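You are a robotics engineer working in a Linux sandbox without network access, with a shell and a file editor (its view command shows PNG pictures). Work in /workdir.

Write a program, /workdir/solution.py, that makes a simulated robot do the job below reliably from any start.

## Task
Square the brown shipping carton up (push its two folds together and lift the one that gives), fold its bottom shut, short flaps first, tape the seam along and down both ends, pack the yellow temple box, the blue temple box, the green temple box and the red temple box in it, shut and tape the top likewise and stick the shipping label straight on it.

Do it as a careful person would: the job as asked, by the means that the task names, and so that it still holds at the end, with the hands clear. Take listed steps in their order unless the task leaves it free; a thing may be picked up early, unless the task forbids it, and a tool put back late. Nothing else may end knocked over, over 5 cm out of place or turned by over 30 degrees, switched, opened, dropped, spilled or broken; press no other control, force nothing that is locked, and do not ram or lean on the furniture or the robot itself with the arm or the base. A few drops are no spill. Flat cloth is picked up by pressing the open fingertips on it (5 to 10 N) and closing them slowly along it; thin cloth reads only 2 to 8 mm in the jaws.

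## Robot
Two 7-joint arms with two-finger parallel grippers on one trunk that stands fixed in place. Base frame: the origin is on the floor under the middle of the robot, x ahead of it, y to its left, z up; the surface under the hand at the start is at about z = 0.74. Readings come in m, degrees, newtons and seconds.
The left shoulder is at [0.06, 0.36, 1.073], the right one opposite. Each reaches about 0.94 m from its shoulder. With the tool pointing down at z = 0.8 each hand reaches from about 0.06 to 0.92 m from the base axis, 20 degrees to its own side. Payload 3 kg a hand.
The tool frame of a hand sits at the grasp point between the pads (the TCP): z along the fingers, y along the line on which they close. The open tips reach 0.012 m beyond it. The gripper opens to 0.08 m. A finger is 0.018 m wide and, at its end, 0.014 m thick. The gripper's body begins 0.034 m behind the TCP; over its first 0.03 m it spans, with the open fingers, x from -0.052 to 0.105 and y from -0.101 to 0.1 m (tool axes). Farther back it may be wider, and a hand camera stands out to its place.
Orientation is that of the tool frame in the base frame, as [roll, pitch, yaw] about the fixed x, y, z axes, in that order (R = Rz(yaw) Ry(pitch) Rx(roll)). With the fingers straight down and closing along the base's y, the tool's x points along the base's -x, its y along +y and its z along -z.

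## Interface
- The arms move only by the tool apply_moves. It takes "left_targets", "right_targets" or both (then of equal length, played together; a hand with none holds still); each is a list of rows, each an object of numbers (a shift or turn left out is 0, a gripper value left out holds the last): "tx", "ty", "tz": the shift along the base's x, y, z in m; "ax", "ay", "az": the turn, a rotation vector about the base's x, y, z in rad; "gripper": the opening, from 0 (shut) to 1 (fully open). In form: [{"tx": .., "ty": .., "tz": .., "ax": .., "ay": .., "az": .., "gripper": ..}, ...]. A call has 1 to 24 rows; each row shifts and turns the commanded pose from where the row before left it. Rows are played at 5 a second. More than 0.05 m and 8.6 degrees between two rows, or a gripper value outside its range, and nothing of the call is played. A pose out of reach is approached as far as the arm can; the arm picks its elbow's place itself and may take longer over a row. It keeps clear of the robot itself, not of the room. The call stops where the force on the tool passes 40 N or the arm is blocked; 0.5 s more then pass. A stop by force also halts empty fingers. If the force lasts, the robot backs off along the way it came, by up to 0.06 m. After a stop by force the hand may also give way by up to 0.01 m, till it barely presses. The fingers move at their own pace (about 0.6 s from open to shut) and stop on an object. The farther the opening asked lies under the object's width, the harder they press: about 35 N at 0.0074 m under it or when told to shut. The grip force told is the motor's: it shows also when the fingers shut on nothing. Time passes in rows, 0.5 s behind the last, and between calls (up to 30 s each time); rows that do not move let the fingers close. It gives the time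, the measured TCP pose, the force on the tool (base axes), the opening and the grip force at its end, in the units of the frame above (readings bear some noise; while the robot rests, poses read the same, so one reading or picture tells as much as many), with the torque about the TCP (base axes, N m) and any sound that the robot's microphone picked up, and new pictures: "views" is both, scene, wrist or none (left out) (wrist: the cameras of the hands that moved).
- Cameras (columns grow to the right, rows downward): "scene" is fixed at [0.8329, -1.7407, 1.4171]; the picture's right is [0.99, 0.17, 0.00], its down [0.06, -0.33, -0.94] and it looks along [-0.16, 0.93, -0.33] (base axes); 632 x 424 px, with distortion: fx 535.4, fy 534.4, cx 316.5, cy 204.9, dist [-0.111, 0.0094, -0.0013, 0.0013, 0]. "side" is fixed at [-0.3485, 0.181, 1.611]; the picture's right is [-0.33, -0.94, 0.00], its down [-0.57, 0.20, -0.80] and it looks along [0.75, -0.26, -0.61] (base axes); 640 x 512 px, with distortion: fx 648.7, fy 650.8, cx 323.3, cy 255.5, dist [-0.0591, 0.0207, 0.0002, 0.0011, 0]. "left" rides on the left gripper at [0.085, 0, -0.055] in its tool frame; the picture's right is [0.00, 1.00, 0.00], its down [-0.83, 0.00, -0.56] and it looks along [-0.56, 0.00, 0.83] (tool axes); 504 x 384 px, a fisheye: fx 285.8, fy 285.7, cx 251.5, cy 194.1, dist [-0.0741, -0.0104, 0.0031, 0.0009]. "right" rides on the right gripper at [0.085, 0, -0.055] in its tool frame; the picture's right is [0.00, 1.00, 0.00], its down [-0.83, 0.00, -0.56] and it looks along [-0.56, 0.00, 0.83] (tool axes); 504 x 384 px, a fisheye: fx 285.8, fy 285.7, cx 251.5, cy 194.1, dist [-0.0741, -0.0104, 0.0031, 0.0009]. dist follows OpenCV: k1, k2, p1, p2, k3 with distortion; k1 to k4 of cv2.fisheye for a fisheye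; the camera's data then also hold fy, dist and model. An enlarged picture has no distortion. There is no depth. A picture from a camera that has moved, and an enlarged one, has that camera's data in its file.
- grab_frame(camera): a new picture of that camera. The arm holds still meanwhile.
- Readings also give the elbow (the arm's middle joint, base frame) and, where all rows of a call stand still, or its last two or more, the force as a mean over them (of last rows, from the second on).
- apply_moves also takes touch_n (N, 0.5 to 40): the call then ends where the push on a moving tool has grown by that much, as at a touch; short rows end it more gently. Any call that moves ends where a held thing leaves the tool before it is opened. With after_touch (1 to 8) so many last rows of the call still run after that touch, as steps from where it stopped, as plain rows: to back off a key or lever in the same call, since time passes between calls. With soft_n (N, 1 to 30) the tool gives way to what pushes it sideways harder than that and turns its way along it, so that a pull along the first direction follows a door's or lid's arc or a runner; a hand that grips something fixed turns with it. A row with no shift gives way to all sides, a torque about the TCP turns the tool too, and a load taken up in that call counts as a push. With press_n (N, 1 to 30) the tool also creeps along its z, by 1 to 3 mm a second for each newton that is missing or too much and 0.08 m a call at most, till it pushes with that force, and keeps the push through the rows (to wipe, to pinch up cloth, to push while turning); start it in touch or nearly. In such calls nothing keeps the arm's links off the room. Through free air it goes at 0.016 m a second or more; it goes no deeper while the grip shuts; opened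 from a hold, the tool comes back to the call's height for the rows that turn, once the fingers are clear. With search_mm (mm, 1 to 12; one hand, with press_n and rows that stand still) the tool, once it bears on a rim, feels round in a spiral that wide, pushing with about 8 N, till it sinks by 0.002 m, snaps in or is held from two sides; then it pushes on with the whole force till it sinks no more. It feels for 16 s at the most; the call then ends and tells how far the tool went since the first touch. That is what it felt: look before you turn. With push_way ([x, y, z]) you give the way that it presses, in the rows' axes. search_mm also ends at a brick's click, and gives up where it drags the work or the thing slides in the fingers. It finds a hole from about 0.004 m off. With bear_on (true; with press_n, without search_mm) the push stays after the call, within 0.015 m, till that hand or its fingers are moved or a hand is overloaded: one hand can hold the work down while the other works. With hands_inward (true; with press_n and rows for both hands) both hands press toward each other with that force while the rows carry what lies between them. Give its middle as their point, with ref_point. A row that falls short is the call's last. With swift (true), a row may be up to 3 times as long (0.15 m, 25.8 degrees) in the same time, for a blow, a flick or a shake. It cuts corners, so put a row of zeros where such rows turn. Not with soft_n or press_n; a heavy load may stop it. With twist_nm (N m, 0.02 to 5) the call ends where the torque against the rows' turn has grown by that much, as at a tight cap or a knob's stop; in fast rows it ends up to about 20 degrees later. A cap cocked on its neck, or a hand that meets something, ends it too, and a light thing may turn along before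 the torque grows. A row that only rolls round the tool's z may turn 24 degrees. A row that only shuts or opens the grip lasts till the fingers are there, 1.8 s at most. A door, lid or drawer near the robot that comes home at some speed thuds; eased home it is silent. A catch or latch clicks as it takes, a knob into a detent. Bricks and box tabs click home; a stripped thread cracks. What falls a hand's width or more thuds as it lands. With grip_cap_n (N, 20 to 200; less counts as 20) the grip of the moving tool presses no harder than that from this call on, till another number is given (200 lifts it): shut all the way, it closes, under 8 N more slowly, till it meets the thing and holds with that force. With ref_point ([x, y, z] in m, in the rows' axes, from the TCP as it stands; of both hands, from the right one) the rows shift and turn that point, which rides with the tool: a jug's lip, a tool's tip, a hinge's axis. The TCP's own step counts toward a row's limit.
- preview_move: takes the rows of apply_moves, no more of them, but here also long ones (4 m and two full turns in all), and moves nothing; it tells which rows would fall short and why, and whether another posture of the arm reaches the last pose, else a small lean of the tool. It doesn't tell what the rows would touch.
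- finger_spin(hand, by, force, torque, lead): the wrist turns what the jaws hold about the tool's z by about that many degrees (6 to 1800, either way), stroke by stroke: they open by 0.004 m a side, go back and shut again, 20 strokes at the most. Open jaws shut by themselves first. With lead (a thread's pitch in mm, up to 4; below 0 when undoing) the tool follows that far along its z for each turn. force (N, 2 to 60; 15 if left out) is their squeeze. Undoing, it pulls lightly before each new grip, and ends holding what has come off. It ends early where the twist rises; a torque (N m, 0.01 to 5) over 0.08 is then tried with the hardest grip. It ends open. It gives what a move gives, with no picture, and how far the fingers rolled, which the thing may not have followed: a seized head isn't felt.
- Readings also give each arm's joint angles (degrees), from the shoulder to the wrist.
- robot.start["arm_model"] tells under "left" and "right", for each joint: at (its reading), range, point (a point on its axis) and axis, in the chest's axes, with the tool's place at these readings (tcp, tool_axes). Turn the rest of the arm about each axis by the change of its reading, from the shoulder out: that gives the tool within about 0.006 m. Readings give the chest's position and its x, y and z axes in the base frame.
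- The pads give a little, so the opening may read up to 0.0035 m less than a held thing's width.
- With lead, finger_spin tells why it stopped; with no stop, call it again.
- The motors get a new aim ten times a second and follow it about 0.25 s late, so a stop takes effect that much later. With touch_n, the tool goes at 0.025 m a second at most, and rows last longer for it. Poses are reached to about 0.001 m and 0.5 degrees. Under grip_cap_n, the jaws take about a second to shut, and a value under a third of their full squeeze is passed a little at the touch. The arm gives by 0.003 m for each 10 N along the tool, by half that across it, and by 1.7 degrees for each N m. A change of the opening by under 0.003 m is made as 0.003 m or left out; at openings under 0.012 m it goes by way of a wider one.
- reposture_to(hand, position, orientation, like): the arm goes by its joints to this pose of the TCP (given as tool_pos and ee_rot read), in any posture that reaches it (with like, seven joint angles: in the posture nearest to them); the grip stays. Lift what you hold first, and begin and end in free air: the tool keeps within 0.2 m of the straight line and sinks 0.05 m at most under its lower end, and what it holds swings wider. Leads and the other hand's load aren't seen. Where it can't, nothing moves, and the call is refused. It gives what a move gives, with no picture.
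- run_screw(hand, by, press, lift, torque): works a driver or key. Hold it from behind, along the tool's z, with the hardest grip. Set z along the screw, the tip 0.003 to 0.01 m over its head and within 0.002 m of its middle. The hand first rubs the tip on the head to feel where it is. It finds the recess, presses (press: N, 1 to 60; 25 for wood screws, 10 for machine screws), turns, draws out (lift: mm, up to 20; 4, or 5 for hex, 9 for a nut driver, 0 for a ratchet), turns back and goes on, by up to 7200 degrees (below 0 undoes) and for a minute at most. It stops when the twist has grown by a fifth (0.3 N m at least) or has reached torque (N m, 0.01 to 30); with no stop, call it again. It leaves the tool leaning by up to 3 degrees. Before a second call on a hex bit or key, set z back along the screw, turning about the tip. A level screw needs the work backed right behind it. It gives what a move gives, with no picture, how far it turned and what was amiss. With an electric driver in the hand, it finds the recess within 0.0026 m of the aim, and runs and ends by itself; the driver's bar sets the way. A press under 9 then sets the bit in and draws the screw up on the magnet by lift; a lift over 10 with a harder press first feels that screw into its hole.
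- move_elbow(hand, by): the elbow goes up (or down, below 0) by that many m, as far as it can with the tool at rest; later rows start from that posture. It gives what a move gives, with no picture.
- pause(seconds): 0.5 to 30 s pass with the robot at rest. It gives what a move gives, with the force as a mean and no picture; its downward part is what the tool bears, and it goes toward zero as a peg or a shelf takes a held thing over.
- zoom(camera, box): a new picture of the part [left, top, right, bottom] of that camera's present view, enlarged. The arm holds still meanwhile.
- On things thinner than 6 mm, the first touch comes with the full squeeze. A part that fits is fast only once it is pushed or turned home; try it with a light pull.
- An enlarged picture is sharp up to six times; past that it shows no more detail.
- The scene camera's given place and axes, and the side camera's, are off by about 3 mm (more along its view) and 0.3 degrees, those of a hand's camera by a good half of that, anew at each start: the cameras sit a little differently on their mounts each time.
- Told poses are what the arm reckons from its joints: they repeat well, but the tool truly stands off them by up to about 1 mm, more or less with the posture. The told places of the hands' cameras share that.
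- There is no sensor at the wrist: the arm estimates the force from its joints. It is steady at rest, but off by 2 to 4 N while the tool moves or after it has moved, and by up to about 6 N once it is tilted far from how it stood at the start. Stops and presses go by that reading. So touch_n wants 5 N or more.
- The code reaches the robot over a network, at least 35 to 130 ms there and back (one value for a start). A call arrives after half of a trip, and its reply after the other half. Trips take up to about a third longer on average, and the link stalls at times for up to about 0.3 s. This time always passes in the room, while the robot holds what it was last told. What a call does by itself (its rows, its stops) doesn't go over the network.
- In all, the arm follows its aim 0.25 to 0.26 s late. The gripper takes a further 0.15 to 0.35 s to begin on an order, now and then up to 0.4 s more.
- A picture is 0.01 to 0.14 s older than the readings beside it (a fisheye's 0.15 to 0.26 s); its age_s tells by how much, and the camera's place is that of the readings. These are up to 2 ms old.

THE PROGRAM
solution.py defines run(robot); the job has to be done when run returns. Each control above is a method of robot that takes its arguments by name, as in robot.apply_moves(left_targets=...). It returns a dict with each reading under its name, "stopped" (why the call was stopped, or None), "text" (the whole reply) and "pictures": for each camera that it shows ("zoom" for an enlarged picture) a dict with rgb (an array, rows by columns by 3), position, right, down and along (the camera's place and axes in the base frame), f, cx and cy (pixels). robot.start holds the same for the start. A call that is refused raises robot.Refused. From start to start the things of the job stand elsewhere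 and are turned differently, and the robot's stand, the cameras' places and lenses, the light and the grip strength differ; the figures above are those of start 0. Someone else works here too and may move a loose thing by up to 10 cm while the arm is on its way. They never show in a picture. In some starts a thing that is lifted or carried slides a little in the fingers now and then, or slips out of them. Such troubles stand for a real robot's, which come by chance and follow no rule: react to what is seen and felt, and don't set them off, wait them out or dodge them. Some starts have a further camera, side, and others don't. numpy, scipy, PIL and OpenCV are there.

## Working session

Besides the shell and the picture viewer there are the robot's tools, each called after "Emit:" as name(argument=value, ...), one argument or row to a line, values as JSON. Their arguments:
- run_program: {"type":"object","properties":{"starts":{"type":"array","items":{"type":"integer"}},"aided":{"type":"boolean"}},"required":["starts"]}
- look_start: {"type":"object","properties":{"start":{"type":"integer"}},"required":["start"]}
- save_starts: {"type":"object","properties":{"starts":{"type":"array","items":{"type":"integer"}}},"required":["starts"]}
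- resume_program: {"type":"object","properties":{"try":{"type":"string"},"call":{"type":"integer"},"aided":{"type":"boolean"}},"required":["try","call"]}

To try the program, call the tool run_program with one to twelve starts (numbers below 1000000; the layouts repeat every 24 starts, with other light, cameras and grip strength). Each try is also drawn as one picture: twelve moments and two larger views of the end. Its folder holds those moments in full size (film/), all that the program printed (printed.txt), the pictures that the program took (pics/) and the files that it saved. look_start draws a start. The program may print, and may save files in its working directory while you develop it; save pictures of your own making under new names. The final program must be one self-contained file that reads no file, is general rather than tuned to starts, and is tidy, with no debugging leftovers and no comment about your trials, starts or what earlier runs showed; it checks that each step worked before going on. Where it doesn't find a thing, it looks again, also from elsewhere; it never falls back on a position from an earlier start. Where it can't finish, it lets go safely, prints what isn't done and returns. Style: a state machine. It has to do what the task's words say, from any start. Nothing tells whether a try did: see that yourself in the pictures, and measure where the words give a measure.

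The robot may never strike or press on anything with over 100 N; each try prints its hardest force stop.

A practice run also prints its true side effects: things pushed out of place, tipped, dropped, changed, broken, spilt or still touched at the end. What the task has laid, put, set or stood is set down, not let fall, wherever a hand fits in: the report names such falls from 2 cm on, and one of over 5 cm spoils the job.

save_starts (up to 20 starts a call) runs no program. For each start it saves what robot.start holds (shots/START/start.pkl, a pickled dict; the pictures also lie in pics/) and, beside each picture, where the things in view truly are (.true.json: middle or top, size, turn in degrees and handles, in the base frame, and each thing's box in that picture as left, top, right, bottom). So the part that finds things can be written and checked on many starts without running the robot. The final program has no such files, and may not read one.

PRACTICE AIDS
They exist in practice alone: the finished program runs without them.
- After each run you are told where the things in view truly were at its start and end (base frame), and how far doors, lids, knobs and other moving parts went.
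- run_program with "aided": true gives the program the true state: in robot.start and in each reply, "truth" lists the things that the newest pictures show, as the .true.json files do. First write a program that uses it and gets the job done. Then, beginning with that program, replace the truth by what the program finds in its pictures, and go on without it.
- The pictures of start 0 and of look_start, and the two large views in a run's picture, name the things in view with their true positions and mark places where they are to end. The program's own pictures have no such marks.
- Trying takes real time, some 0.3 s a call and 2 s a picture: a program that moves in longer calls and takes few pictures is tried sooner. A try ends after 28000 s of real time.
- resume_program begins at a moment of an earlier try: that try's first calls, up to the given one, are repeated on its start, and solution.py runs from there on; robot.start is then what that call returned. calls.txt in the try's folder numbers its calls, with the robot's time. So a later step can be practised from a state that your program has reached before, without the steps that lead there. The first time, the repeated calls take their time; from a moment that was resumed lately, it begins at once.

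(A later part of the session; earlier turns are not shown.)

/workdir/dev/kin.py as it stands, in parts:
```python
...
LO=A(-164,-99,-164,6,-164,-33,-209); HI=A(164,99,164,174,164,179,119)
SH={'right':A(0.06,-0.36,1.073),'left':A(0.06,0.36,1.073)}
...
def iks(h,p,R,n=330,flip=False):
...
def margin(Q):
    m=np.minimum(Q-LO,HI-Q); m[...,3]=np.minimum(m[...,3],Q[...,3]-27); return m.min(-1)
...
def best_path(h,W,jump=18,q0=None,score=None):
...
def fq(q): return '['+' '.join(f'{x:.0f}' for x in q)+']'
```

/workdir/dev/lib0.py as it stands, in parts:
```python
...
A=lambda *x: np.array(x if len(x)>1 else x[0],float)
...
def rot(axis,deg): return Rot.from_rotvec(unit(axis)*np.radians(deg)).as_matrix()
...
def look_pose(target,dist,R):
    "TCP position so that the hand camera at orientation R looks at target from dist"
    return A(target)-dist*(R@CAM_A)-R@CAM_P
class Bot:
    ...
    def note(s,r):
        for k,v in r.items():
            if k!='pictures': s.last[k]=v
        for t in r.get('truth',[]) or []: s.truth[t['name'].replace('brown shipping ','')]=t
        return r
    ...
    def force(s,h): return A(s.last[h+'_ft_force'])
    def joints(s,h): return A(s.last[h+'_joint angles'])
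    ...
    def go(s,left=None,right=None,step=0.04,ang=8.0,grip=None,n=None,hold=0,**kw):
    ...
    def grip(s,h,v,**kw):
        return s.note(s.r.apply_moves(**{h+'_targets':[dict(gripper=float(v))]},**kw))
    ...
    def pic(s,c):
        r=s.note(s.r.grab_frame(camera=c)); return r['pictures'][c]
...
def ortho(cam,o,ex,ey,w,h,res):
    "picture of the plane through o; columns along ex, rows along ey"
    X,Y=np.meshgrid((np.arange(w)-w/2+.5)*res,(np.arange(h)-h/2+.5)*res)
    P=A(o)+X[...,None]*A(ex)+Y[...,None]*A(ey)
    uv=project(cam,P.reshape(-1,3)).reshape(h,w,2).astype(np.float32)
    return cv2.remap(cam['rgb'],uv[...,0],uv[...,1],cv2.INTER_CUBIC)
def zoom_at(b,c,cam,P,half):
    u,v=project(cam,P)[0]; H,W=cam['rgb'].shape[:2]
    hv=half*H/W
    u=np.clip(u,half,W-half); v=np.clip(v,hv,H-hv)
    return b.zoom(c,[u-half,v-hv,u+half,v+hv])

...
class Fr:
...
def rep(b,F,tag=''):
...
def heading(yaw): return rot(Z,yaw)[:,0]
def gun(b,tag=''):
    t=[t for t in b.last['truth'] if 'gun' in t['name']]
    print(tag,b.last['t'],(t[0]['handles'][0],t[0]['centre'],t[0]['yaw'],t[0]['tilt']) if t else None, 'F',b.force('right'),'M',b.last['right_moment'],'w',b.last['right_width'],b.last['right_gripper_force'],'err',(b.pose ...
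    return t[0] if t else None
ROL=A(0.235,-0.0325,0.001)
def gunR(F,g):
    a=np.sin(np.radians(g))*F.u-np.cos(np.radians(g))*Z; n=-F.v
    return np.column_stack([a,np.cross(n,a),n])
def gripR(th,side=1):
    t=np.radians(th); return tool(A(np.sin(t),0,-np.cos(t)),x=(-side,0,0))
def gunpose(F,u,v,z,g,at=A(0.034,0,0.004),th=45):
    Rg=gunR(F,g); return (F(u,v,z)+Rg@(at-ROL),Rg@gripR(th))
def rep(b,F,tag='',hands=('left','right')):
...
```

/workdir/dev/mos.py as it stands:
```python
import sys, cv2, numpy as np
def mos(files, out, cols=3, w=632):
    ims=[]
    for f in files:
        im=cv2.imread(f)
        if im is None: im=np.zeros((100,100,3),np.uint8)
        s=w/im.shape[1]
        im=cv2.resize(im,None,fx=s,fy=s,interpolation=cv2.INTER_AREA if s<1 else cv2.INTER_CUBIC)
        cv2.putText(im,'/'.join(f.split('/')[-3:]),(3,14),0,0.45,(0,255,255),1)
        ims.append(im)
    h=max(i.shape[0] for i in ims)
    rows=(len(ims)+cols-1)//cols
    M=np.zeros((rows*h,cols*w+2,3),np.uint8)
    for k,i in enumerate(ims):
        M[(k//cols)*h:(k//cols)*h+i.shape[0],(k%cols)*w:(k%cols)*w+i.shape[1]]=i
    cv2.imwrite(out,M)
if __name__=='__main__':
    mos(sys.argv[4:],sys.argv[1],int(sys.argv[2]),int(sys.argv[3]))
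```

View /workdir/dev/m.png

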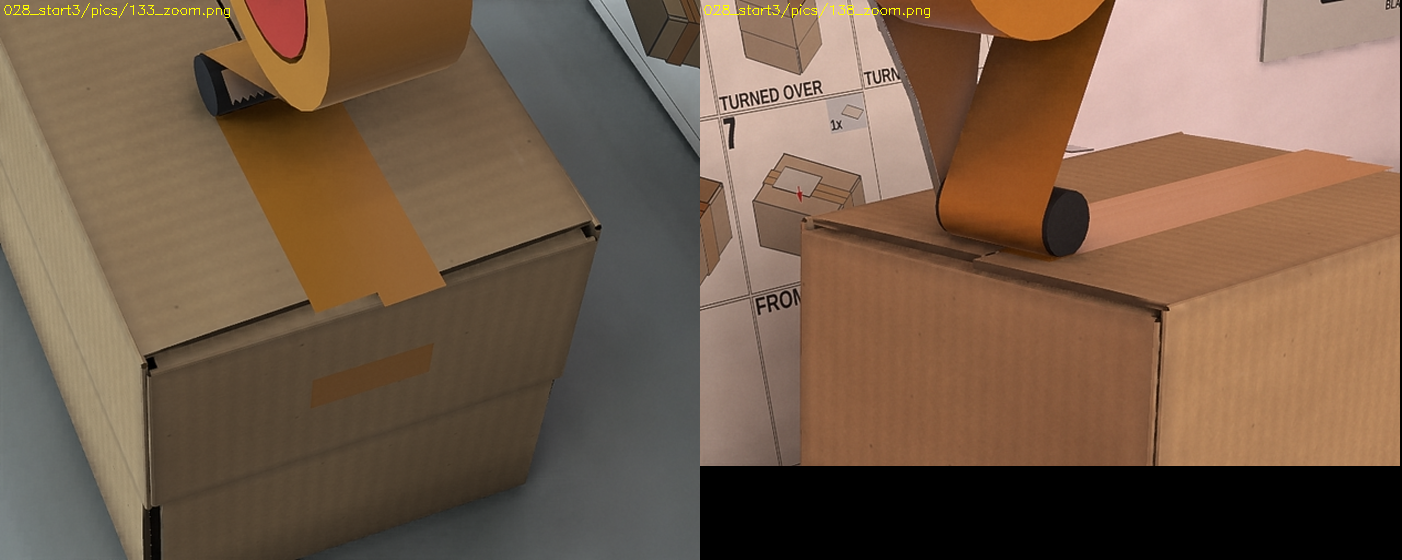

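```bash
cd /workdir
cat > dev/k1.py <<'E'
import sys; sys.path.insert(0,'/workdir/dev')
from kin import *
K=Fr(Fr((0.6716,-0.2381,0.74),-46)(0.0,-0.002,0),-44.7)
at,th=A(0.033,0,0.011),56
for u,z,g in [(0.13,0.14,g) for g in(-15,-30,-45,-60,-75,-90)]+[(0,0.2,g) for g in(30,45,60,75)]+[(-0.135,0.14,g) for g in(50,60,75,90)]:
    Q=iks('right',*gunpose(K,u,0,z,g,at,th)); Q=Q[np.abs(Q[:,0])<110]
    o=''
    for m in(Q[:,6]>0,Q[:,6]<=0):
        if m.any(): q=Q[m][margin(Q[m]).argmax()]; o+=f' {margin(q):.0f} {fq(q)}'
        else: o+=' --'
    print(u,z,g,o)
E
python3 dev/k1.py
```

```text
0.13 0.14 -15  15 [32 68 -87 73 104 103 104] 8 [-55 88 105 73 -66 79 -201]
0.13 0.14 -30  -- --
0.13 0.14 -45  -- --
0.13 0.14 -60  -- --
0.13 0.14 -75  -- --
0.13 0.14 -90  -- --
0 0.2 30  29 [-66 -56 74 133 84 42 90] 41 [-85 42 109 133 -84 41 -162]
0 0.2 45  33 [-55 -50 82 138 86 13 86] 36 [74 -20 -51 138 -95 30 -143]
0 0.2 60  36 [-56 -63 94 137 109 3 71] 37 [-51 -36 71 137 -109 4 -103]
0 0.2 75  20 [-57 -79 101 130 144 -5 44] 36 [-54 -62 84 138 -117 4 -78]
-0.135 0.14 50  14 [-51 -42 100 125 149 -19 29] 28 [26 -11 16 146 -92 35 -121]
-0.135 0.14 60  13 [-50 -57 104 125 150 -20 35] 28 [1 -9 49 146 -96 45 -115]
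-0.135 0.14 75  8 [-49 -77 110 120 155 -25 39] 30 [-56 -15 115 144 -95 58 -109]
-0.135 0.14 90  1 [-49 -97 113 111 163 -32 37] 35 [101 27 -34 139 -95 73 -106]
```

```bash
cd /workdir; sed -n '96,104p' runs/028_start3/calls.txt
cat > solution.py <<'E'
import sys; sys.path.insert(0,'/workdir/dev')
from kin import *
def run(robot):
    b=Bot(robot)
    K=Fr(Fr((0.6716,-0.2381,0.74),-46)(0.0,-0.002,0),-44.7)
    at,th=A(0.033,0,0.011),56
    G=lambda u,z,g: gunpose(K,u,0,z,g,at,th)
    def see(u,z,c='scene'):
        cam=b.pic(c); zoom_at(b,c,cam,K(u,0,z),80)
    b.go(left=(b.cmd['left'][0]-Z*0.007,None),hold=2); rep(b,K,'press')
    for u,z in((0.119,0.135),(0.110,0.135),(0.104,0.135),(0.104,0.15),(0.104,0.165),(0.104,0.18),(0.104,0.188)):
        b.go(right=G(u,z,-15),step=0.004,hold=3,views='scene'); rep(b,K,(u,z),['right']); print(b.last['right_moment'])
    for u,z in((0.108,0.194),(0.10,0.196),(0.07,0.196)):
        b.go(right=G(u,z,-15),step=0.004,hold=3,views='scene'); rep(b,K,(u,z),['right'])
    b.go(right=[G(0.04,0.196,0),G(0.02,0.196,10)],step=0.006,hold=2,views='scene'); rep(b,K,'top'); see(0.1,0.17,'side')
    p,R=b.cmd['left']
    b.go(left=[(p+Z*0.02,R),(K(-0.35,0.15,0.40),R),(A(0.4,0.3,1.15),R)],views='scene'); rep(b,K,'leftoff')
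    for u,z,g in((0.02,0.196,35),(0.02,0.196,60),(-0.03,0.196,60),(-0.03,0.196,75),(-0.08,0.196,75)):
        b.go(right=G(u,z,g),step=0.006,ang=4,hold=2,views='scene'); rep(b,K,(u,z,g),['right']); print(b.joints('right'))
    see(-0.08,0.19)
E
```

```text
96 185.1 s apply_moves
97 188.2 s apply_moves
98 188.3 s grab_frame
99 188.4 s zoom
100 191.3 s apply_moves
101 195.5 s apply_moves
102 200.3 s apply_moves
103 200.4 s grab_frame
104 200.5 s zoom
```

Emit:
resume_program(
  try="026_start3",
  call=88,
  aided=true,
)

```text
start 3: the program ran to its end; ended at 215 s after 23 calls; force stops 0; side effects: ship gun is still touched; picture: runs/029_start3/film.png
truly, at the start (base frame, m): brown shipping carton middle [0.645, -0.168, 0.742], turned -45.0 degrees; yellow temple box middle [0.457, -0.094, 0.757], turned 47.0 degrees; brown shipping carton inside top [0.613, -0.2, 0.828], turned -45.0 degrees; blue temple box middle [0.401, -0.038, 0.757], turned 43.0 degrees; green temple box middle [0.564, 0.012, 0.757], turned 46.0 degrees; red temple box middle [0.507, 0.068, 0.757], turned 43.0 degrees; shipping label middle [0.634, 0.139, 0.815], turned -45.0 degrees; label feeder middle [0.653, 0.158, 0.777], turned -45.0 degrees; brown shipping carton left bottom flap middle [0.556, -0.207, 0.749], turned to 0.0 degrees (shut 90.0, open 0.0); brown shipping carton front bottom flap middle [0.578, -0.235, 0.742], turned to 0.0 degrees (shut 90.0, open 0.0); brown shipping carton left wall middle [0.62, -0.144, 0.749], turned to 2.0 degrees (shut 90.0, open 0.0); brown shipping carton back bottom flap middle [0.699, -0.355, 0.752], turned to 0.0 degrees (shut 90.0, open 0.0); brown shipping carton left top flap middle [0.684, -0.08, 0.749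], turned to 0.0 degrees (shut 90.0, open 0.0); brown shipping carton front top flap middle [0.711, -0.102, 0.742], turned to 0.0 degrees (shut 90.0, open 0.0); brown shipping carton right bottom flap middle [0.726, -0.377, 0.745], turned to -0.0 degrees (shut 90.0, open 0.0); brown shipping carton back wall middle [0.765, -0.289, 0.752], turned to 178.0 degrees (shut 90.0, open 0.0)
truly, at the end (base frame, m): brown shipping carton middle [0.605, -0.3, 0.876], turned -45.0 degrees; yellow temple box middle [0.457, -0.094, 0.757], turned 47.0 degrees; brown shipping carton inside top [0.667, -0.238, 0.921], turned -45.0 degrees; blue temple box middle [0.401, -0.038, 0.757], turned 43.0 degrees; green temple box middle [0.564, 0.012, 0.757], turned 46.0 degrees; red temple box middle [0.507, 0.068, 0.757], turned 43.0 degrees; shipping label middle [0.634, 0.139, 0.815], turned -45.0 degrees; red tape gun middle [0.527, -0.094, 1.022], turned -45.0 degrees; brown shipping carton left wall middle [0.583, -0.155, 0.876], turned to 87.7 degrees (shut 90.0, open 0.0); brown shipping carton left bottom flap middle [0.612, -0.186, 0.923], turned to 90.0 degrees (shut 90.0, open 0.0); brown shipping carton left top flap middle [0.582, -0.154, 0.787], turned to -1.0 degrees (shut 90.0, open 0.0); brown shipping carton front bottom flap middle [0.636, -0.269, 0.927], turned to 90.3 degrees (shut 90.0, open 0.0); brown shipping carton back bottom flap middle [0.702, -0.212, 0.927], turned to 90.2 degrees (shut 90.0, open 0.0); brown shipping carton back wall middle [0.732, -0.181, 0.876], turned to 92.3 degrees (shut 90.0, open 0.0); brown shipping carton right bottom flap middle [0.726, -0.295, 0.923], turned to 90.0 degrees (shut 90.0, open 0.0); brown shipping carton front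 top flap middle [0.606, -0.299, 0.783], turned to 0.7 degrees (shut 90.0, open 0.0)
truly, parts that move: brown shipping carton left bottom flap turns from 90 (shut) to 0 (open) degrees: 0 at the start, 0 to 90 on the way, 90 at the end; brown shipping carton front bottom flap turns from 90 (shut) to 0 (open) degrees: 0 at the start, 0 to 90.3 on the way, 90.3 at the end; brown shipping carton left wall turns from 90 (shut) to 0 (open) degrees: 2 at the start, 2 to 87.7 on the way, 87.7 at the end; brown shipping carton back bottom flap turns from 90 (shut) to 0 (open) degrees: 0 at the start, 0 to 90.3 on the way, 90.2 at the end; brown shipping carton left top flap turns from 90 (shut) to 0 (open) degrees: 0 at the start, -1 to 0 on the way, -1 at the end; brown shipping carton front top flap turns from 90 (shut) to 0 (open) degrees: 0 at the start, -0.4 to 0.7 on the way, 0.7 at the end; brown shipping carton right bottom flap turns from 90 (shut) to 0 (open) degrees: -0 at the start, -0 to 90 on the way, 90 at the end; brown shipping carton back wall turns from 90 (shut) to 0 (open) degrees: 178 at the start, 92.3 to 178 on the way, 92.3 at the end
press t=167.8 C[-3 -87 136] y-0 t90 Kb90 Fb90 Lb90 Lw88 Rb90 |l[-107 5 203] F[-3 -1 18] w48 ERR6|r[244 -10 316] F[1 -1 -5] w22
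(0.119, 0.135) t=171.2 C[-3 -87 136] y-0 t90 Kb90 Fb90 Lb90 Lw88 Rb90 Rw88 |r[204 -11 323] F[4 -2 -4] w23
[-0.54, -0.61, -0.27]
(0.11, 0.135) t=173.0 C[-3 -87 136] y-0 t90 Kb90 Fb90 Lb90 Lw88 Rb90 Rw88 |r[195 -11 323] F[6 -2 -4] w24
[-0.5, -0.58, -0.11]
(0.104, 0.135) t=174.6 C[-3 -87 136] y-0 t90 Kb90 Fb90 Lb90 Lw88 Rb90 Rw88 |r[190 -11 323] F[5 -2 -4] w24
[-0.57, -0.62, -0.13]
(0.104, 0.15) <rip> t=176.6 C[-3 -87 136] y-0 t90 Kb90 Fb90 Lb90 Lw88 Rb90 |r[189 -10 337] F[6 -1 -4] w25
[-0.72, -0.39, -0.19]
(0.104, 0.165) <rip> t=178.6 C[-3 -87 136] y-0 t90 Kb90 Fb90 Lb90 Lw88 Rb90 |r[189 -11 352] F[4 -1 -6] w25
[-0.66, -0.59, -0.36]
(0.104, 0.18) t=180.6 C[-3 -87 136] y-0 t90 Kb90 Fb90 Lb90 Lw88 Rb90 |r[189 -11 367] F[4 -1 -5] w25
[-0.61, -0.5, -0.32]
(0.104, 0.188) <rip> t=182.2 C[-3 -87 136] y-0 t90 Kb90 Fb90 Lb90 Lw88 Rb90 |r[189 -11 375] F[6 -2 -5] w25
[-0.49, -0.29, -0.12]
(0.108, 0.194) t=183.8 C[-3 -87 136] y-0 t90 Kb90 Fb90 Lb90 Lw88 Rb90 |r[191 -11 381] F[3 -0 -3] w25
(0.1, 0.196) t=185.6 C[-3 -87 136] y-0 t90 Kb90 Fb90 Lb90 Lw88 Rb90 |r[185 -11 383] F[6 -1 -3] w25
(0.07, 0.196) t=188.4 C[-4 -86 136] y-0 t90 Kb90 Fb90 Lb90 Lw88 Rb90 |r[156 -12 383] F[5 -3 -4] w29
top <rip, rip> t=194.7 C[-3 -87 136] y-0 t90 Kb90 Fb90 Lb90 Lw88 Rb90 |l[-107 5 203] F[-2 -0 18] w48 ERR6|r[16 -10 405] F[2 1 4] w22 ERR5
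leftoff t=198.7 C[-4 -87 136] y-0 t90 Kb90 Fb90 Lb90 Lw88 Rb90 Rw88 |l[-572 193 406] F[-1 1 -1] w48 ERR4|r[17 -10 405] F[3 1 4] w22 ERR5
(0.02, 0.196, 35) t=202.7 C[-3 -88 136] y-0 t90 Kb90 Fb90 Lb90 Lw88 Rb90 Rw88 |r[-70 -10 382] F[2 1 4] w22
[-42.9 -18.9  63.1 140.8  30.    2.5 119.8]
(0.02, 0.196, 60) t=206.7 C[-4 -89 136] y-0 t90 Kb90 Fb90 Lb90 Lw88 Rb90 Rw88 |r[-139 -10 325] F[1 2 0] w22
[-62.8 -33.7 101.3 145.8  56.3 -24.1 106.8]
(-0.03, 0.196, 60) <rip, rip> t=209.5 C[-4 -89 136] y-0 t90 Kb90 Fb90 Lb90 Lw88 Rb90 |r[-189 -10 325] F[1 2 0] w22
[-51.9 -46.5  97.3 145.8  67.9 -14.  106.5]
(-0.03, 0.196, 75) t=212.3 C[-4 -89 136] y-0 t90 Kb90 Fb90 Lb90 Lw88 Rb90 |r[-216 -10 278] F[0 2 -0] w22
[-56.3 -63.1 111.3 143.4  78.1 -22.1 107.5]
(-0.08, 0.196, 75) <rip> t=215.2 C[-4 -89 136] y-0 t90 Kb90 Fb90 Lb90 Lw88 Rb90 |r[-266 -9 279] F[-0 3 1] w22
[-53.1 -62.7 112.4 132.7 111.5 -24.5  74. ]
```

```bash
cd /workdir
cat > dev/top.py <<'E'
import sys; sys.path.insert(0,'/workdir/dev')
from kin import *
T0=Fr((0,0,0.74),-45)
ims=[]
for s in range(24):
    st=pickle.load(open(f'shots/{s}/start.pkl','rb'))['pictures']
    best=None
    for c in('scene','side'):
        if c not in st: continue
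        cam=st[c]; d=T0(0.7,0.35,0)-cam['position']; el=-d[2]/np.linalg.norm(d)**1.5
        if best is None or el>best[0]: best=(el,cam,c)
    res=0.003; w,h=400,230
    im=np.ascontiguousarray(ortho(best[1],T0(0.7,0.36,0.005),T0.u,-T0.v,w,h,res)[:,:,::-1])
    for v in(0.167,0.547): cv2.line(im,(0,int(h/2-(v-0.36)/res)),(w,int(h/2-(v-0.36)/res)),(0,255,0),1)
    for u in(0.2,1.0): cv2.line(im,(int(w/2+(u-0.7)/res),0),(int(w/2+(u-0.7)/res),h),(0,255,0),1)
    cv2.putText(im,f'{s} {best[2]}',(3,14),0,0.5,(0,255,255),2); ims.append(im)
cv2.imwrite('dev/m.png',np.vstack([np.hstack(ims[i:i+4]) for i in range(0,24,4)]))
E
python3 dev/top.py
```

```text
(no output)
```

View /workdir/dev/m.png

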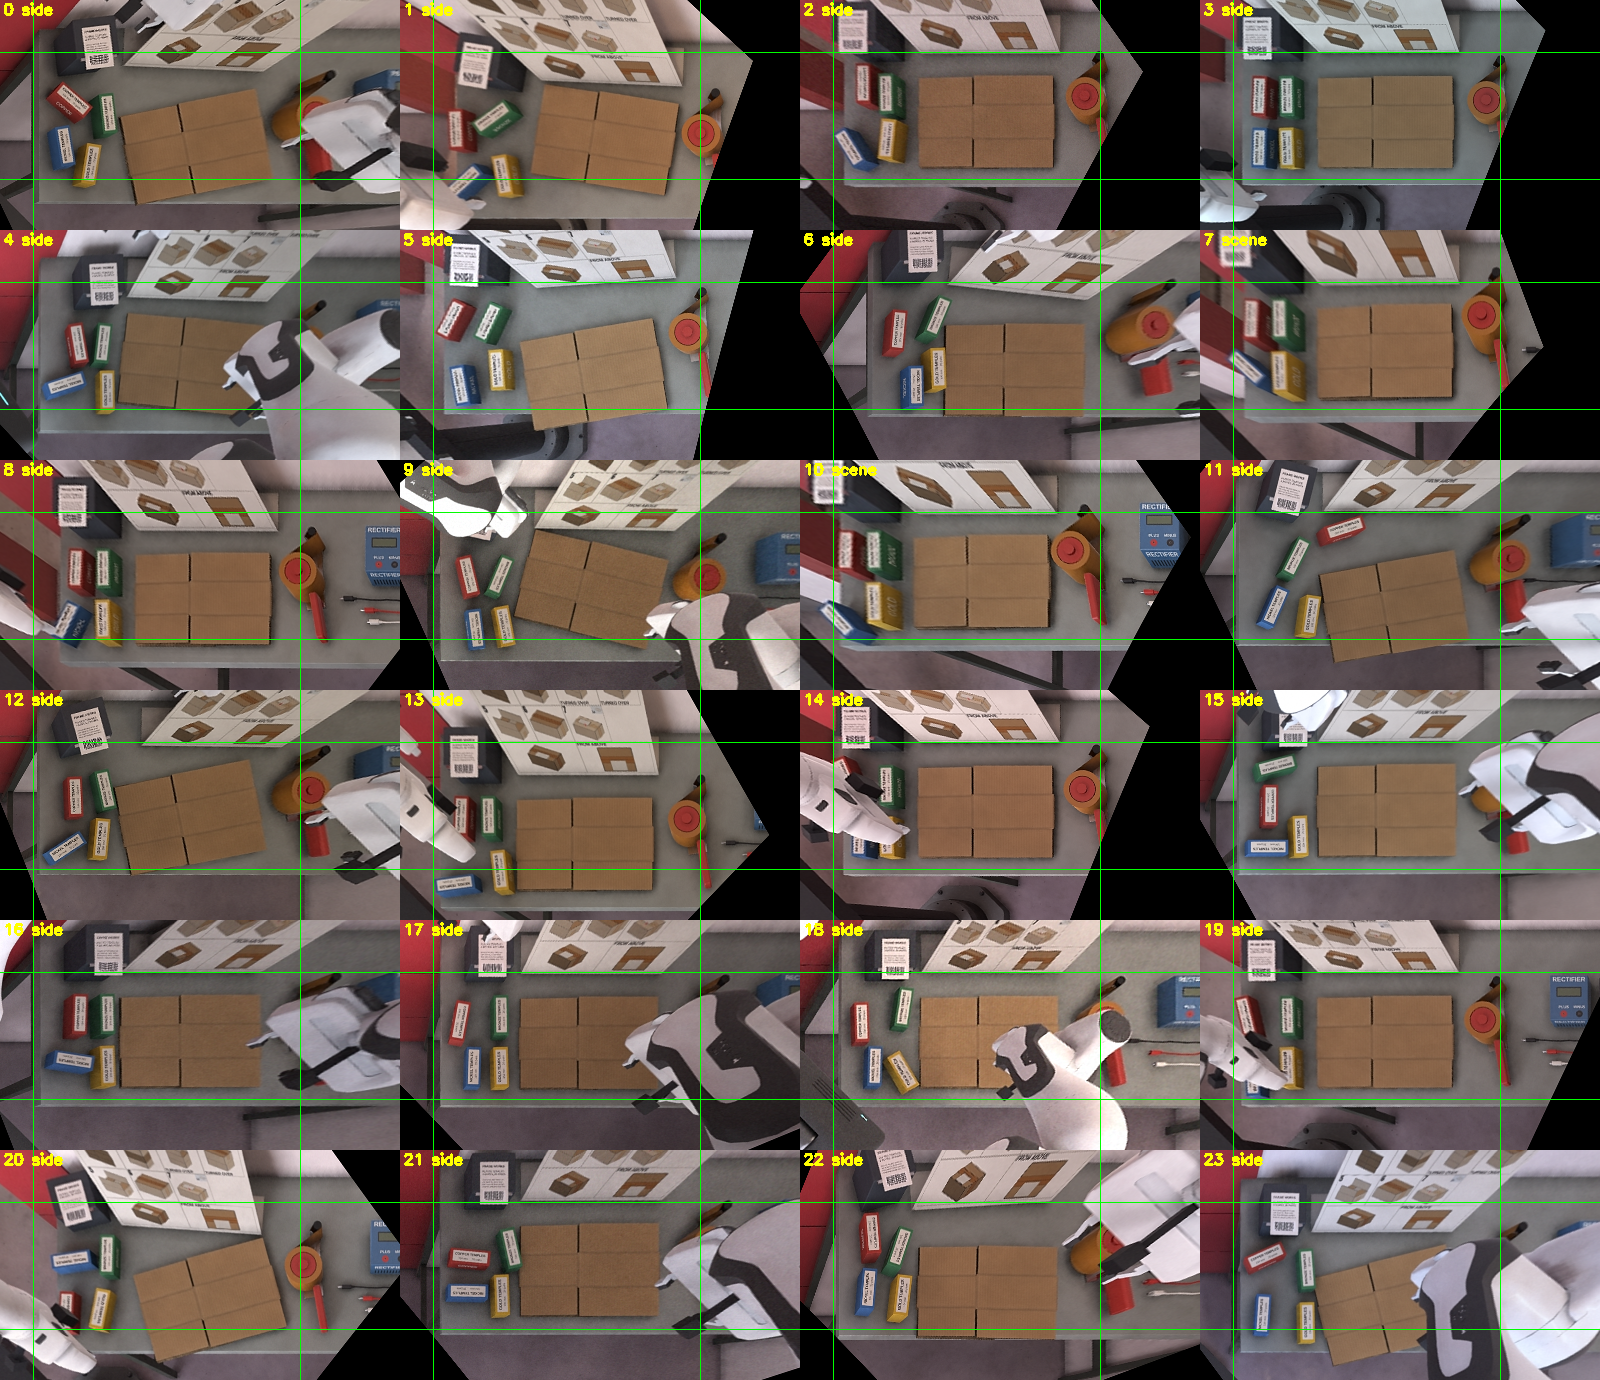

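```bash
cd /workdir
cat > dev/k2.py <<'E'
import sys; sys.path.insert(0,'/workdir/dev')
from kin import *
T0=Fr((0,0,0.74),-45)
def gp(K,u,z,g,th,side,a=0.034):
    Rg=gunR(K,g); return (K(u,0,z)+Rg@(A(a,0,0.005)-ROL),Rg@gripR(th,side))
def path(K,H,th,side,g0,g1):
    P=[(0.15,H-0.045,g0),(0.135,H-0.045,g0),(0.135,H,g0),(0.115,H+0.012,-20),(0.0,H+0.012,10),(-0.12,H+0.012,45),(-0.135,H,g1),(-0.135,H-0.06,g1),(-0.14,H-0.06,35)]
    return [gp(K,*p,th,side) for p in P]
if __name__=='__main__':
  for th,side in((27,-1),(30,1),(45,1),(56,1),(45,-1)):
    for uc,vc in((0.60,0.30),(0.66,0.30),(0.72,0.30),(0.66,0.21)):
      o=f'th{th} s{side} C({uc},{vc}) '
      for yaw in(-30,-45,-55,-65,-75):
        K=Fr(T0(uc,vc,0),yaw)
        gm=min([g for g in range(0,-75,-5) if all(len(Q:=iks('right',*gp(K,0.15,H-0.045,g,th,side)))and margin(Q).max()>6 for H in(0.189,0.107))] or [99])
        ms=[best_path('right',path(K,H,th,side,max(gm,-45) if gm<99 else 0,68))[0] for H in(0.189,0.107)]
        o+=f'| y{yaw} g{gm} m{ms[0]:.0f},{ms[1]:.0f} '
      print(o,flush=True)
E
time python3 dev/k2.py
```

```text
th27 s-1 C(0.6,0.3) | y-30 g-35 m-1,-1 | y-45 g-55 m19,7 | y-55 g-70 m30,20 | y-65 g-70 m37,26 | y-75 g-70 m33,18 
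th27 s-1 C(0.66,0.3) | y-30 g-20 m-1,-1 | y-45 g-40 m10,-1 | y-55 g-60 m23,12 | y-65 g-70 m35,23 | y-75 g-70 m36,23 
th27 s-1 C(0.72,0.3) | y-30 g-10 m-1,-1 | y-45 g-25 m1,-1 | y-55 g-40 m16,6 | y-65 g-60 m30,20 | y-75 g-70 m38,26 
th27 s-1 C(0.66,0.21) | y-30 g-30 m-1,-1 | y-45 g-50 m3,-1 | y-55 g-70 m16,8 | y-65 g-70 m25,21 | y-75 g-70 m31,26 
th30 s1 C(0.6,0.3) | y-30 g-30 m-1,-1 | y-45 g-40 m3,-1 | y-55 g-50 m8,2 | y-65 g-65 m13,8 | y-75 g-70 m20,13 
th30 s1 C(0.66,0.3) | y-30 g-20 m-1,-1 | y-45 g-30 m-1,-1 | y-55 g-40 m5,-1 | y-65 g-55 m10,4 | y-75 g-65 m16,9 
th30 s1 C(0.72,0.3) | y-30 g-5 m-1,-1 | y-45 g-20 m-1,-1 | y-55 g-30 m3,-1 | y-65 g-45 m7,0 | y-75 g-55 m13,6 
th30 s1 C(0.66,0.21) | y-30 g-25 m-1,-1 | y-45 g-40 m-1,-1 | y-55 g-45 m4,-1 | y-65 g-55 m9,4 | y-75 g-70 m13,8 
th45 s1 C(0.6,0.3) | y-30 g-20 m10,0 | y-45 g-30 m7,13 | y-55 g-40 m11,6 | y-65 g-55 m15,10 | y-75 g-60 m21,16 
th45 s1 C(0.66,0.3) | y-30 g-10 m-1,-1 | y-45 g-20 m10,-1 | y-55 g-35 m7,3 | y-65 g-45 m12,7 | y-75 g-60 m18,13 
th45 s1 C(0.72,0.3) | y-30 g-5 m-1,-1 | y-45 g-15 m-1,-1 | y-55 g-20 m6,2 | y-65 g-30 m12,8 | y-75 g-50 m15,9 
th45 s1 C(0.66,0.21) | y-30 g-20 m1,-1 | y-45 g-30 m9,8 | y-55 g-35 m7,14 | y-65 g-50 m10,6 | y-75 g-55 m15,11 
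th56 s1 C(0.6,0.3) | y-30 g-15 m9,13 | y-45 g-25 m7,4 | y-55 g-40 m11,7 | y-65 g-55 m16,11 | y-75 g-65 m22,17 
th56 s1 C(0.66,0.3) | y-30 g-10 m-1,-1 | y-45 g-15 m4,2 | y-55 g-25 m10,7 | y-65 g-45 m12,7 | y-75 g-60 m18,14 
th56 s1 C(0.72,0.3) | y-30 g0 m-1,-1 | y-45 g-10 m-1,-1 | y-55 g-10 m9,8 | y-65 g-30 m11,8 | y-75 g-50 m15,10 
th56 s1 C(0.66,0.21) | y-30 g-15 m-1,7 | y-45 g-25 m1,17 | y-55 g-35 m7,3 | y-65 g-40 m12,8 | y-75 g-60 m16,12 
th45 s-1 C(0.6,0.3) | y-30 g-25 m7,8 | y-45 g-40 m24,25 | y-55 g-60 m35,34 | y-65 g-70 m42,40 | y-75 g-70 m44,42 
th45 s-1 C(0.66,0.3) | y-30 g-10 m-1,-1 | y-45 g-25 m24,23 | y-55 g-45 m9,8 | y-65 g-65 m45,44 | y-75 g-70 m49,47 
th45 s-1 C(0.72,0.3) | y-30 g-5 m-1,-1 | y-45 g-15 m-1,24 | y-55 g-25 m26,30 | y-65 g-45 m18,17 | y-75 g-70 m51,48 
th45 s-1 C(0.66,0.21) | y-30 g-20 m1,-1 | y-45 g-35 m17,9 | y-55 g-50 m21,19 | y-65 g-70 m29,28 | y-75 g-70 m35,33 
real	0m52.125s
user	0m51.374s
sys	0m0.737s
```

```bash
cd /workdir
tail -3 runs/029_start3/calls.txt
cat > solution.py <<'E'
import sys; sys.path.insert(0,'/workdir/dev')
from kin import *
def run(robot):
    b=Bot(robot)
    K=Fr(Fr((0.6716,-0.2381,0.74),-46)(0.0,-0.002,0),-44.7)
    at,th=A(0.033,0,0.011),56
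    G=lambda u,z,g: gunpose(K,u,0,z,g,at,th)
    def see(u,z,c='scene'):
        cam=b.pic(c); zoom_at(b,c,cam,K(u,0,z),70)
    for u,z,g,s in((-0.08,0.196,55,0),(-0.122,0.196,55,0),(-0.14,0.196,55,0),(-0.145,0.17,55,1),(-0.145,0.14,55,1),(-0.145,0.14,45,0),(-0.147,0.14,35,0),(-0.15,0.14,25,1),(-0.19,0.16,25,1)):
        b.go(right=G(u,z,g),step=0.006,ang=4,hold=2,views='scene'); rep(b,K,(u,z,g),['right'])
        if s: see(-0.12,0.17)
    b.go(right=[G(-0.19,0.24,25),G(0.05,0.24,10),G(0.05,0.21,10)])
    for u,z,g,s in((0.05,0.196,10,0),(0.02,0.196,10,0),(0.02,0.23,10,0),(0.02,0.26,10,1),(0.02,0.29,10,0),(0.02,0.33,10,1)):
        b.go(right=G(u,z,g),step=0.006,ang=4,hold=2,views='scene'); rep(b,K,(u,z,g),['right'])
        if s: see(0.02,0.24)
    b.grip('right',0,grip_cap_n=80); b.go(right=(None,None,0),hold=8,grip_cap_n=80); print(b.last['right_gripper_force'])
E
```

```text
109 215.2 s apply_moves
110 215.3 s grab_frame
111 215.4 s zoom
```

Emit:
resume_program(
  try="029_start3",
  call=111,
  aided=true,
)

```text
start 3: the program ran to its end; ended at 251 s after 30 calls; force stops 0; side effects: ship gun is still touched; picture: runs/030_start3/film.png
truly, at the start (base frame, m): brown shipping carton middle [0.645, -0.168, 0.742], turned -45.0 degrees; yellow temple box middle [0.457, -0.094, 0.757], turned 47.0 degrees; brown shipping carton inside top [0.613, -0.2, 0.828], turned -45.0 degrees; blue temple box middle [0.401, -0.038, 0.757], turned 43.0 degrees; green temple box middle [0.564, 0.012, 0.757], turned 46.0 degrees; red temple box middle [0.507, 0.068, 0.757], turned 43.0 degrees; shipping label middle [0.634, 0.139, 0.815], turned -45.0 degrees; label feeder middle [0.653, 0.158, 0.777], turned -45.0 degrees; brown shipping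 carton left bottom flap middle [0.556, -0.207, 0.749], turned to 0.0 degrees (shut 90.0, open 0.0); brown shipping carton front bottom flap middle [0.578, -0.235, 0.742], turned to 0.0 degrees (shut 90.0, open 0.0); brown shipping carton left wall middle [0.62, -0.144, 0.749], turned to 2.0 degrees (shut 90.0, open 0.0); brown shipping carton back bottom flap middle [0.699, -0.355, 0.752], turned to 0.0 degrees (shut 90.0, open 0.0); brown shipping carton left top flap middle [0.684, -0.08, 0.749], turned to 0.0 degrees (shut 90.0, open 0.0); brown shipping carton front top flap middle [0.711, -0.102, 0.742], turned to 0.0 degrees (shut 90.0, open 0.0); brown shipping carton right bottom flap middle [0.726, -0.377, 0.745], turned to -0.0 degrees (shut 90.0, open 0.0); brown shipping carton back wall middle [0.765, -0.289, 0.752], turned to 178.0 degrees (shut 90.0, open 0.0)
truly, at the end (base frame, m): brown shipping carton middle [0.605, -0.3, 0.876], turned -45.0 degrees; yellow temple box middle [0.457, -0.094, 0.757], turned 47.0 degrees; brown shipping carton inside top [0.667, -0.238, 0.921], turned -45.0 degrees; blue temple box middle [0.401, -0.038, 0.757], turned 43.0 degrees; green temple box middle [0.564, 0.012, 0.757], turned 46.0 degrees; red temple box middle [0.507, 0.068, 0.757], turned 43.0 degrees; shipping label middle [0.634, 0.139, 0.815], turned -45.0 degrees; red tape gun middle [0.504, -0.075, 1.076], turned -43.0 degrees; brown shipping carton left bottom flap middle [0.612, -0.186, 0.923], turned to 90.0 degrees (shut 90.0, open 0.0); brown shipping carton left wall middle [0.583, -0.155, 0.876], turned to 87.7 degrees (shut 90.0, open 0.0); brown shipping carton front bottom flap middle [0.636, -0.269, 0.927], turned to 90.3 degrees (shut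 90.0, open 0.0); brown shipping carton back bottom flap middle [0.702, -0.212, 0.927], turned to 90.2 degrees (shut 90.0, open 0.0); brown shipping carton left top flap middle [0.582, -0.154, 0.787], turned to -0.9 degrees (shut 90.0, open 0.0); brown shipping carton back wall middle [0.732, -0.181, 0.876], turned to 92.3 degrees (shut 90.0, open 0.0); brown shipping carton right bottom flap middle [0.726, -0.295, 0.923], turned to 90.0 degrees (shut 90.0, open 0.0); brown shipping carton front top flap middle [0.606, -0.3, 0.783], turned to 0.7 degrees (shut 90.0, open 0.0)
truly, parts that move: brown shipping carton left bottom flap turns from 90 (shut) to 0 (open) degrees: 0 at the start, 0 to 90 on the way, 90 at the end; brown shipping carton front bottom flap turns from 90 (shut) to 0 (open) degrees: 0 at the start, 0 to 90.3 on the way, 90.3 at the end; brown shipping carton left wall turns from 90 (shut) to 0 (open) degrees: 2 at the start, 2 to 87.7 on the way, 87.7 at the end; brown shipping carton back bottom flap turns from 90 (shut) to 0 (open) degrees: 0 at the start, 0 to 90.3 on the way, 90.2 at the end; brown shipping carton left top flap turns from 90 (shut) to 0 (open) degrees: 0 at the start, -1 to 0 on the way, -0.9 at the end; brown shipping carton front top flap turns from 90 (shut) to 0 (open) degrees: 0 at the start, -0.4 to 0.7 on the way, 0.7 at the end; brown shipping carton right bottom flap turns from 90 (shut) to 0 (open) degrees: -0 at the start, -0 to 90 on the way, 90 at the end; brown shipping carton back wall turns from 90 (shut) to 0 (open) degrees: 178 at the start, 92.3 to 178 on the way, 92.3 at the end
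(-0.08, 0.196, 55) t=218.8 C[-4 -89 136] y-0 t90 Kb90 Fb90 Lb90 Lw88 Rb90 |r[-226 -10 339] F[1 1 2] w22
(-0.122, 0.196, 55) <rip> t=221.2 C[-4 -89 136] y-0 t90 Kb90 Fb90 Lb90 Lw88 Rb90 |r[-269 -10 339] F[0 1 1] w22
(-0.14, 0.196, 55) t=222.8 C[-4 -89 136] y-0 t90 Kb90 Fb90 Lb90 Lw88 Rb90 |r[-286 -11 338] F[1 2 -3] w22
(-0.145, 0.17, 55) t=224.8 C[-4 -89 136] y-0 t90 Kb90 Fb90 Lb90 Lw88 Rb90 |r[-291 -10 312] F[-0 2 -4] w22
(-0.145, 0.14, 55) t=227.0 C[-4 -89 136] y-0 t90 Kb90 Fb90 Lb90 Lw88 |r[-291 -10 282] F[0 2 -2] w22
(-0.145, 0.14, 45) t=230.1 C[-4 -89 136] y-0 t90 Kb90 Fb90 Lb90 Lw88 Rb90 |r[-265 -11 306] F[0 3 -5] w22
(-0.147, 0.14, 35) t=232.4 C[-4 -89 136] y-0 t90 Kb90 Fb90 Lb90 Lw88 Rb90 |r[-236 -11 324] F[2 1 -4] w22
(-0.15, 0.14, 25) t=235.3 C[-4 -89 136] y-0 t90 Kb90 Fb90 Lb90 Lw88 Rb90 |r[-205 -11 337] F[2 1 -4] w22
(-0.19, 0.16, 25) t=239.2 C[-4 -89 136] y-0 t90 Kb90 Fb90 Lb90 Lw88 Rb90 |r[-245 -11 357] F[-1 -0 -5] w22
   TEXT ['right hand : row 1 (row 1: joint 5, 6 at its end (1 is at the shoulder); short by 0.011 m and 0.0 degrees)']
(0.05, 0.196, 10) t=241.9 C[-4 -89 136] y-0 t90 Kb90 Fb90 Lb90 Lw88 Rb90 |r[-245 -12 371] F[1 1 -4] w22 ERR293
(0.02, 0.196, 10) <snap> t=243.9 C[-4 -89 136] y-0 t90 Kb90 Fb90 Lb90 Lw88 Rb90 |r[-275 -12 372] F[-2 1 -6] w22 ERR294
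   TEXT ['right hand : row 3 (row 3: joint 5, 6 at its end (1 is at the shoulder); short by 0.008 m and 0.0 degrees)']
(0.02, 0.23, 10) t=245.1 C[-4 -89 136] y-0 t90 Kb90 Fb90 Lb90 Lw88 Rb90 |r[-275 -13 381] F[2 1 -6] w22 ERR297
   TEXT ['right hand : row 1 (row 1: joint 5, 6 at its end (1 is at the shoulder); short by 0.005 m and 0.0 degrees)']
(0.02, 0.26, 10) t=245.9 C[-4 -89 136] y-0 t90 Kb90 Fb90 Lb90 Lw88 Rb90 |r[-274 -13 382] F[2 2 -6] w22 ERR303
   TEXT ['right hand : row 1 (row 1: joint 5, 6 at its end (1 is at the shoulder); short by 0.005 m and 0.0 degrees)']
(0.02, 0.29, 10) t=246.9 C[-4 -89 136] y-0 t90 Kb90 Fb90 Lb90 Lw88 Rb90 |r[-275 -13 383] F[2 2 -6] w22 ERR312
   TEXT ['right hand : row 1 (row 1: joint 5, 6 at its end (1 is at the shoulder); short by 0.005 m and 0.0 degrees)']
(0.02, 0.33, 10) t=247.7 C[-4 -89 136] y-0 t90 Kb90 Fb90 Lb90 Lw88 Rb90 |r[-274 -12 384] F[2 0 -4] w22 ERR328
22.2
```

```bash
cd /workdir; python3 dev/mos.py dev/m.png 3 520 $(ls runs/030_start3/pics/*zoom.png | tail -6 | head -5) $(ls runs/030_start3/pics/*scene.png | tail -1)
```

```text
(no output)
```

View /workdir/dev/m.png

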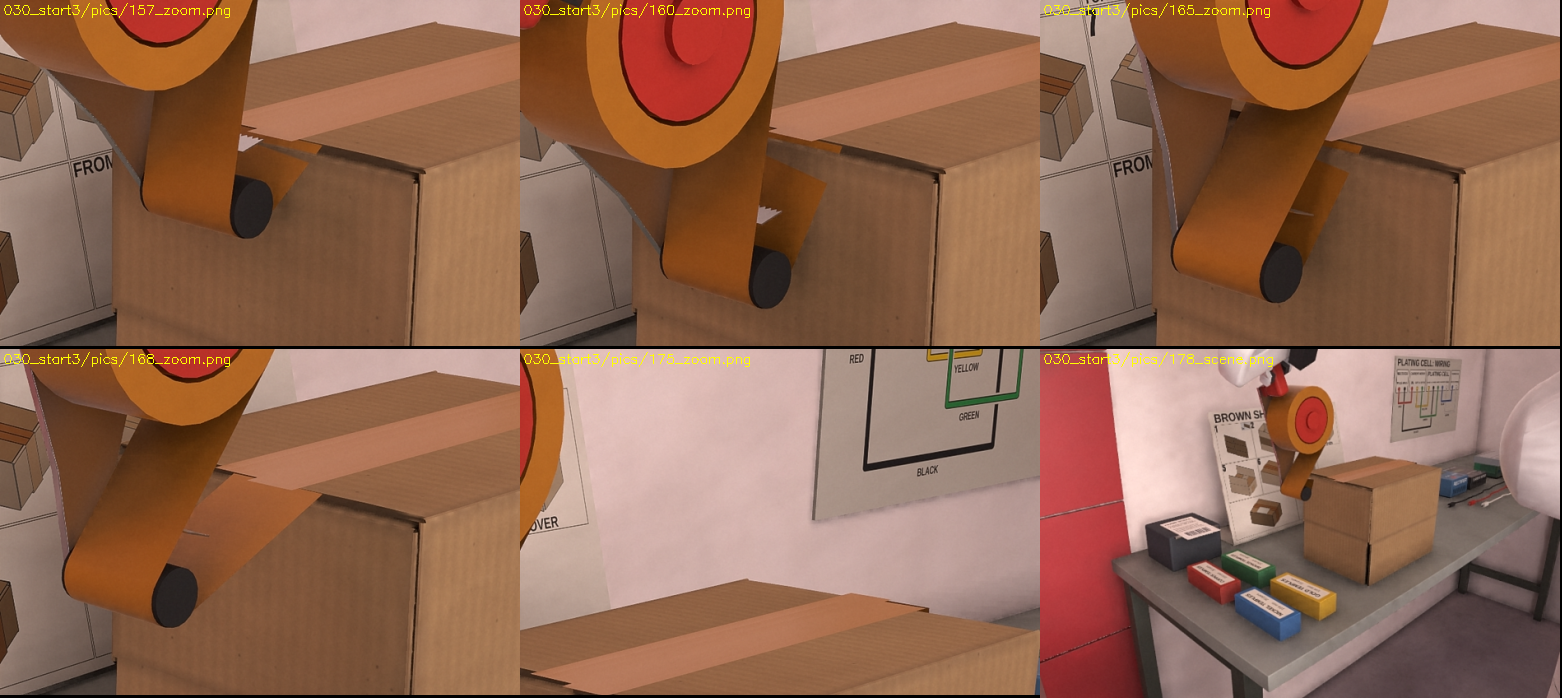

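```bash
cd /workdir
cat > dev/k3.py <<'E'
import sys; sys.path.insert(0,'/workdir/dev')
from kin import *
for side,th in((-1,30),(-1,15),(1,40)):
  print('side',side,'th',th)
  for r in(0.76,0.80,0.82,0.84,0.86):
    o=f'r{r} '
    for yaw in(10,20,30,40,50,60,70):
        p=SH['right']+r*heading(-9); p[2]=0.773
        R=rot(Z,yaw)@gripR(th,side)
        Q=iks('right',p,R); Q=Q[np.abs(Q[:,0])<110]
        if len(Q):
            m=np.minimum(Q-LO,HI-Q).min(1); m=np.minimum(m,(Q[:,3]-33)); q=Q[m.argmax()]; o+=f'| y{yaw} m{m.max():.0f} q7 {q[6]:.0f} '
        else: o+=f'| y{yaw} -- '
    print(o)
E
python3 dev/k3.py
```

```text
side -1 th 30
r0.76 | y10 m36 q7 -173 | y20 m26 q7 -183 | y30 m31 q7 88 | y40 m38 q7 81 | y50 m41 q7 78 | y60 m40 q7 78 | y70 m36 q7 78 
r0.8 | y10 m29 q7 -179 | y20 m20 q7 -189 | y30 m24 q7 95 | y40 m30 q7 88 | y50 m30 q7 89 | y60 m25 q7 94 | y70 m13 q7 89 
r0.82 | y10 m26 q7 -183 | y20 m16 q7 -193 | y30 m20 q7 99 | y40 m24 q7 94 | y50 m20 q7 98 | y60 m9 q7 98 | y70 -- 
r0.84 | y10 m22 q7 -187 | y20 m12 q7 -197 | y30 m14 q7 105 | y40 m14 q7 105 | y50 m-1 q7 107 | y60 -- | y70 -- 
r0.86 | y10 m16 q7 -193 | y20 m7 q7 -202 | y30 m1 q7 117 | y40 -- | y50 -- | y60 -- | y70 -- 
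side -1 th 15
r0.76 | y10 m33 q7 -176 | y20 m25 q7 -184 | y30 m15 q7 104 | y40 m24 q7 95 | y50 m31 q7 88 | y60 m35 q7 83 | y70 m35 q7 83 
r0.8 | y10 m27 q7 -182 | y20 m19 q7 -190 | y30 m9 q7 -200 | y40 m17 q7 102 | y50 m21 q7 98 | y60 m18 q7 100 | y70 m11 q7 95 
r0.82 | y10 m22 q7 -187 | y20 m15 q7 -194 | y30 m5 q7 -204 | y40 m10 q7 109 | y50 m6 q7 112 | y60 -- | y70 -- 
r0.84 | y10 m7 q7 -201 | y20 m1 q7 -208 | y30 -- | y40 -- | y50 -- | y60 -- | y70 -- 
r0.86 | y10 -- | y20 -- | y30 -- | y40 -- | y50 -- | y60 -- | y70 -- 
side 1 th 40
r0.76 | y10 m42 q7 -97 | y20 m44 q7 -101 | y30 m44 q7 -104 | y40 m43 q7 -107 | y50 m41 q7 -110 | y60 m39 q7 -112 | y70 m34 q7 -110 
r0.8 | y10 m37 q7 -80 | y20 m38 q7 -89 | y30 m37 q7 -94 | y40 m36 q7 -98 | y50 m33 q7 -98 | y60 m26 q7 -94 | y70 m11 q7 -95 
r0.82 | y10 m34 q7 -70 | y20 m34 q7 -82 | y30 m34 q7 -89 | y40 m31 q7 -89 | y50 m25 q7 -86 | y60 m12 q7 -87 | y70 -- 
r0.84 | y10 m30 q7 -61 | y20 m30 q7 -73 | y30 m28 q7 -75 | y40 m22 q7 -75 | y50 m10 q7 -79 | y60 -- | y70 -- 
r0.86 | y10 m25 q7 -45 | y20 m22 q7 -53 | y30 m17 q7 -59 | y40 m4 q7 -69 | y50 -- | y60 -- | y70 -- 
```

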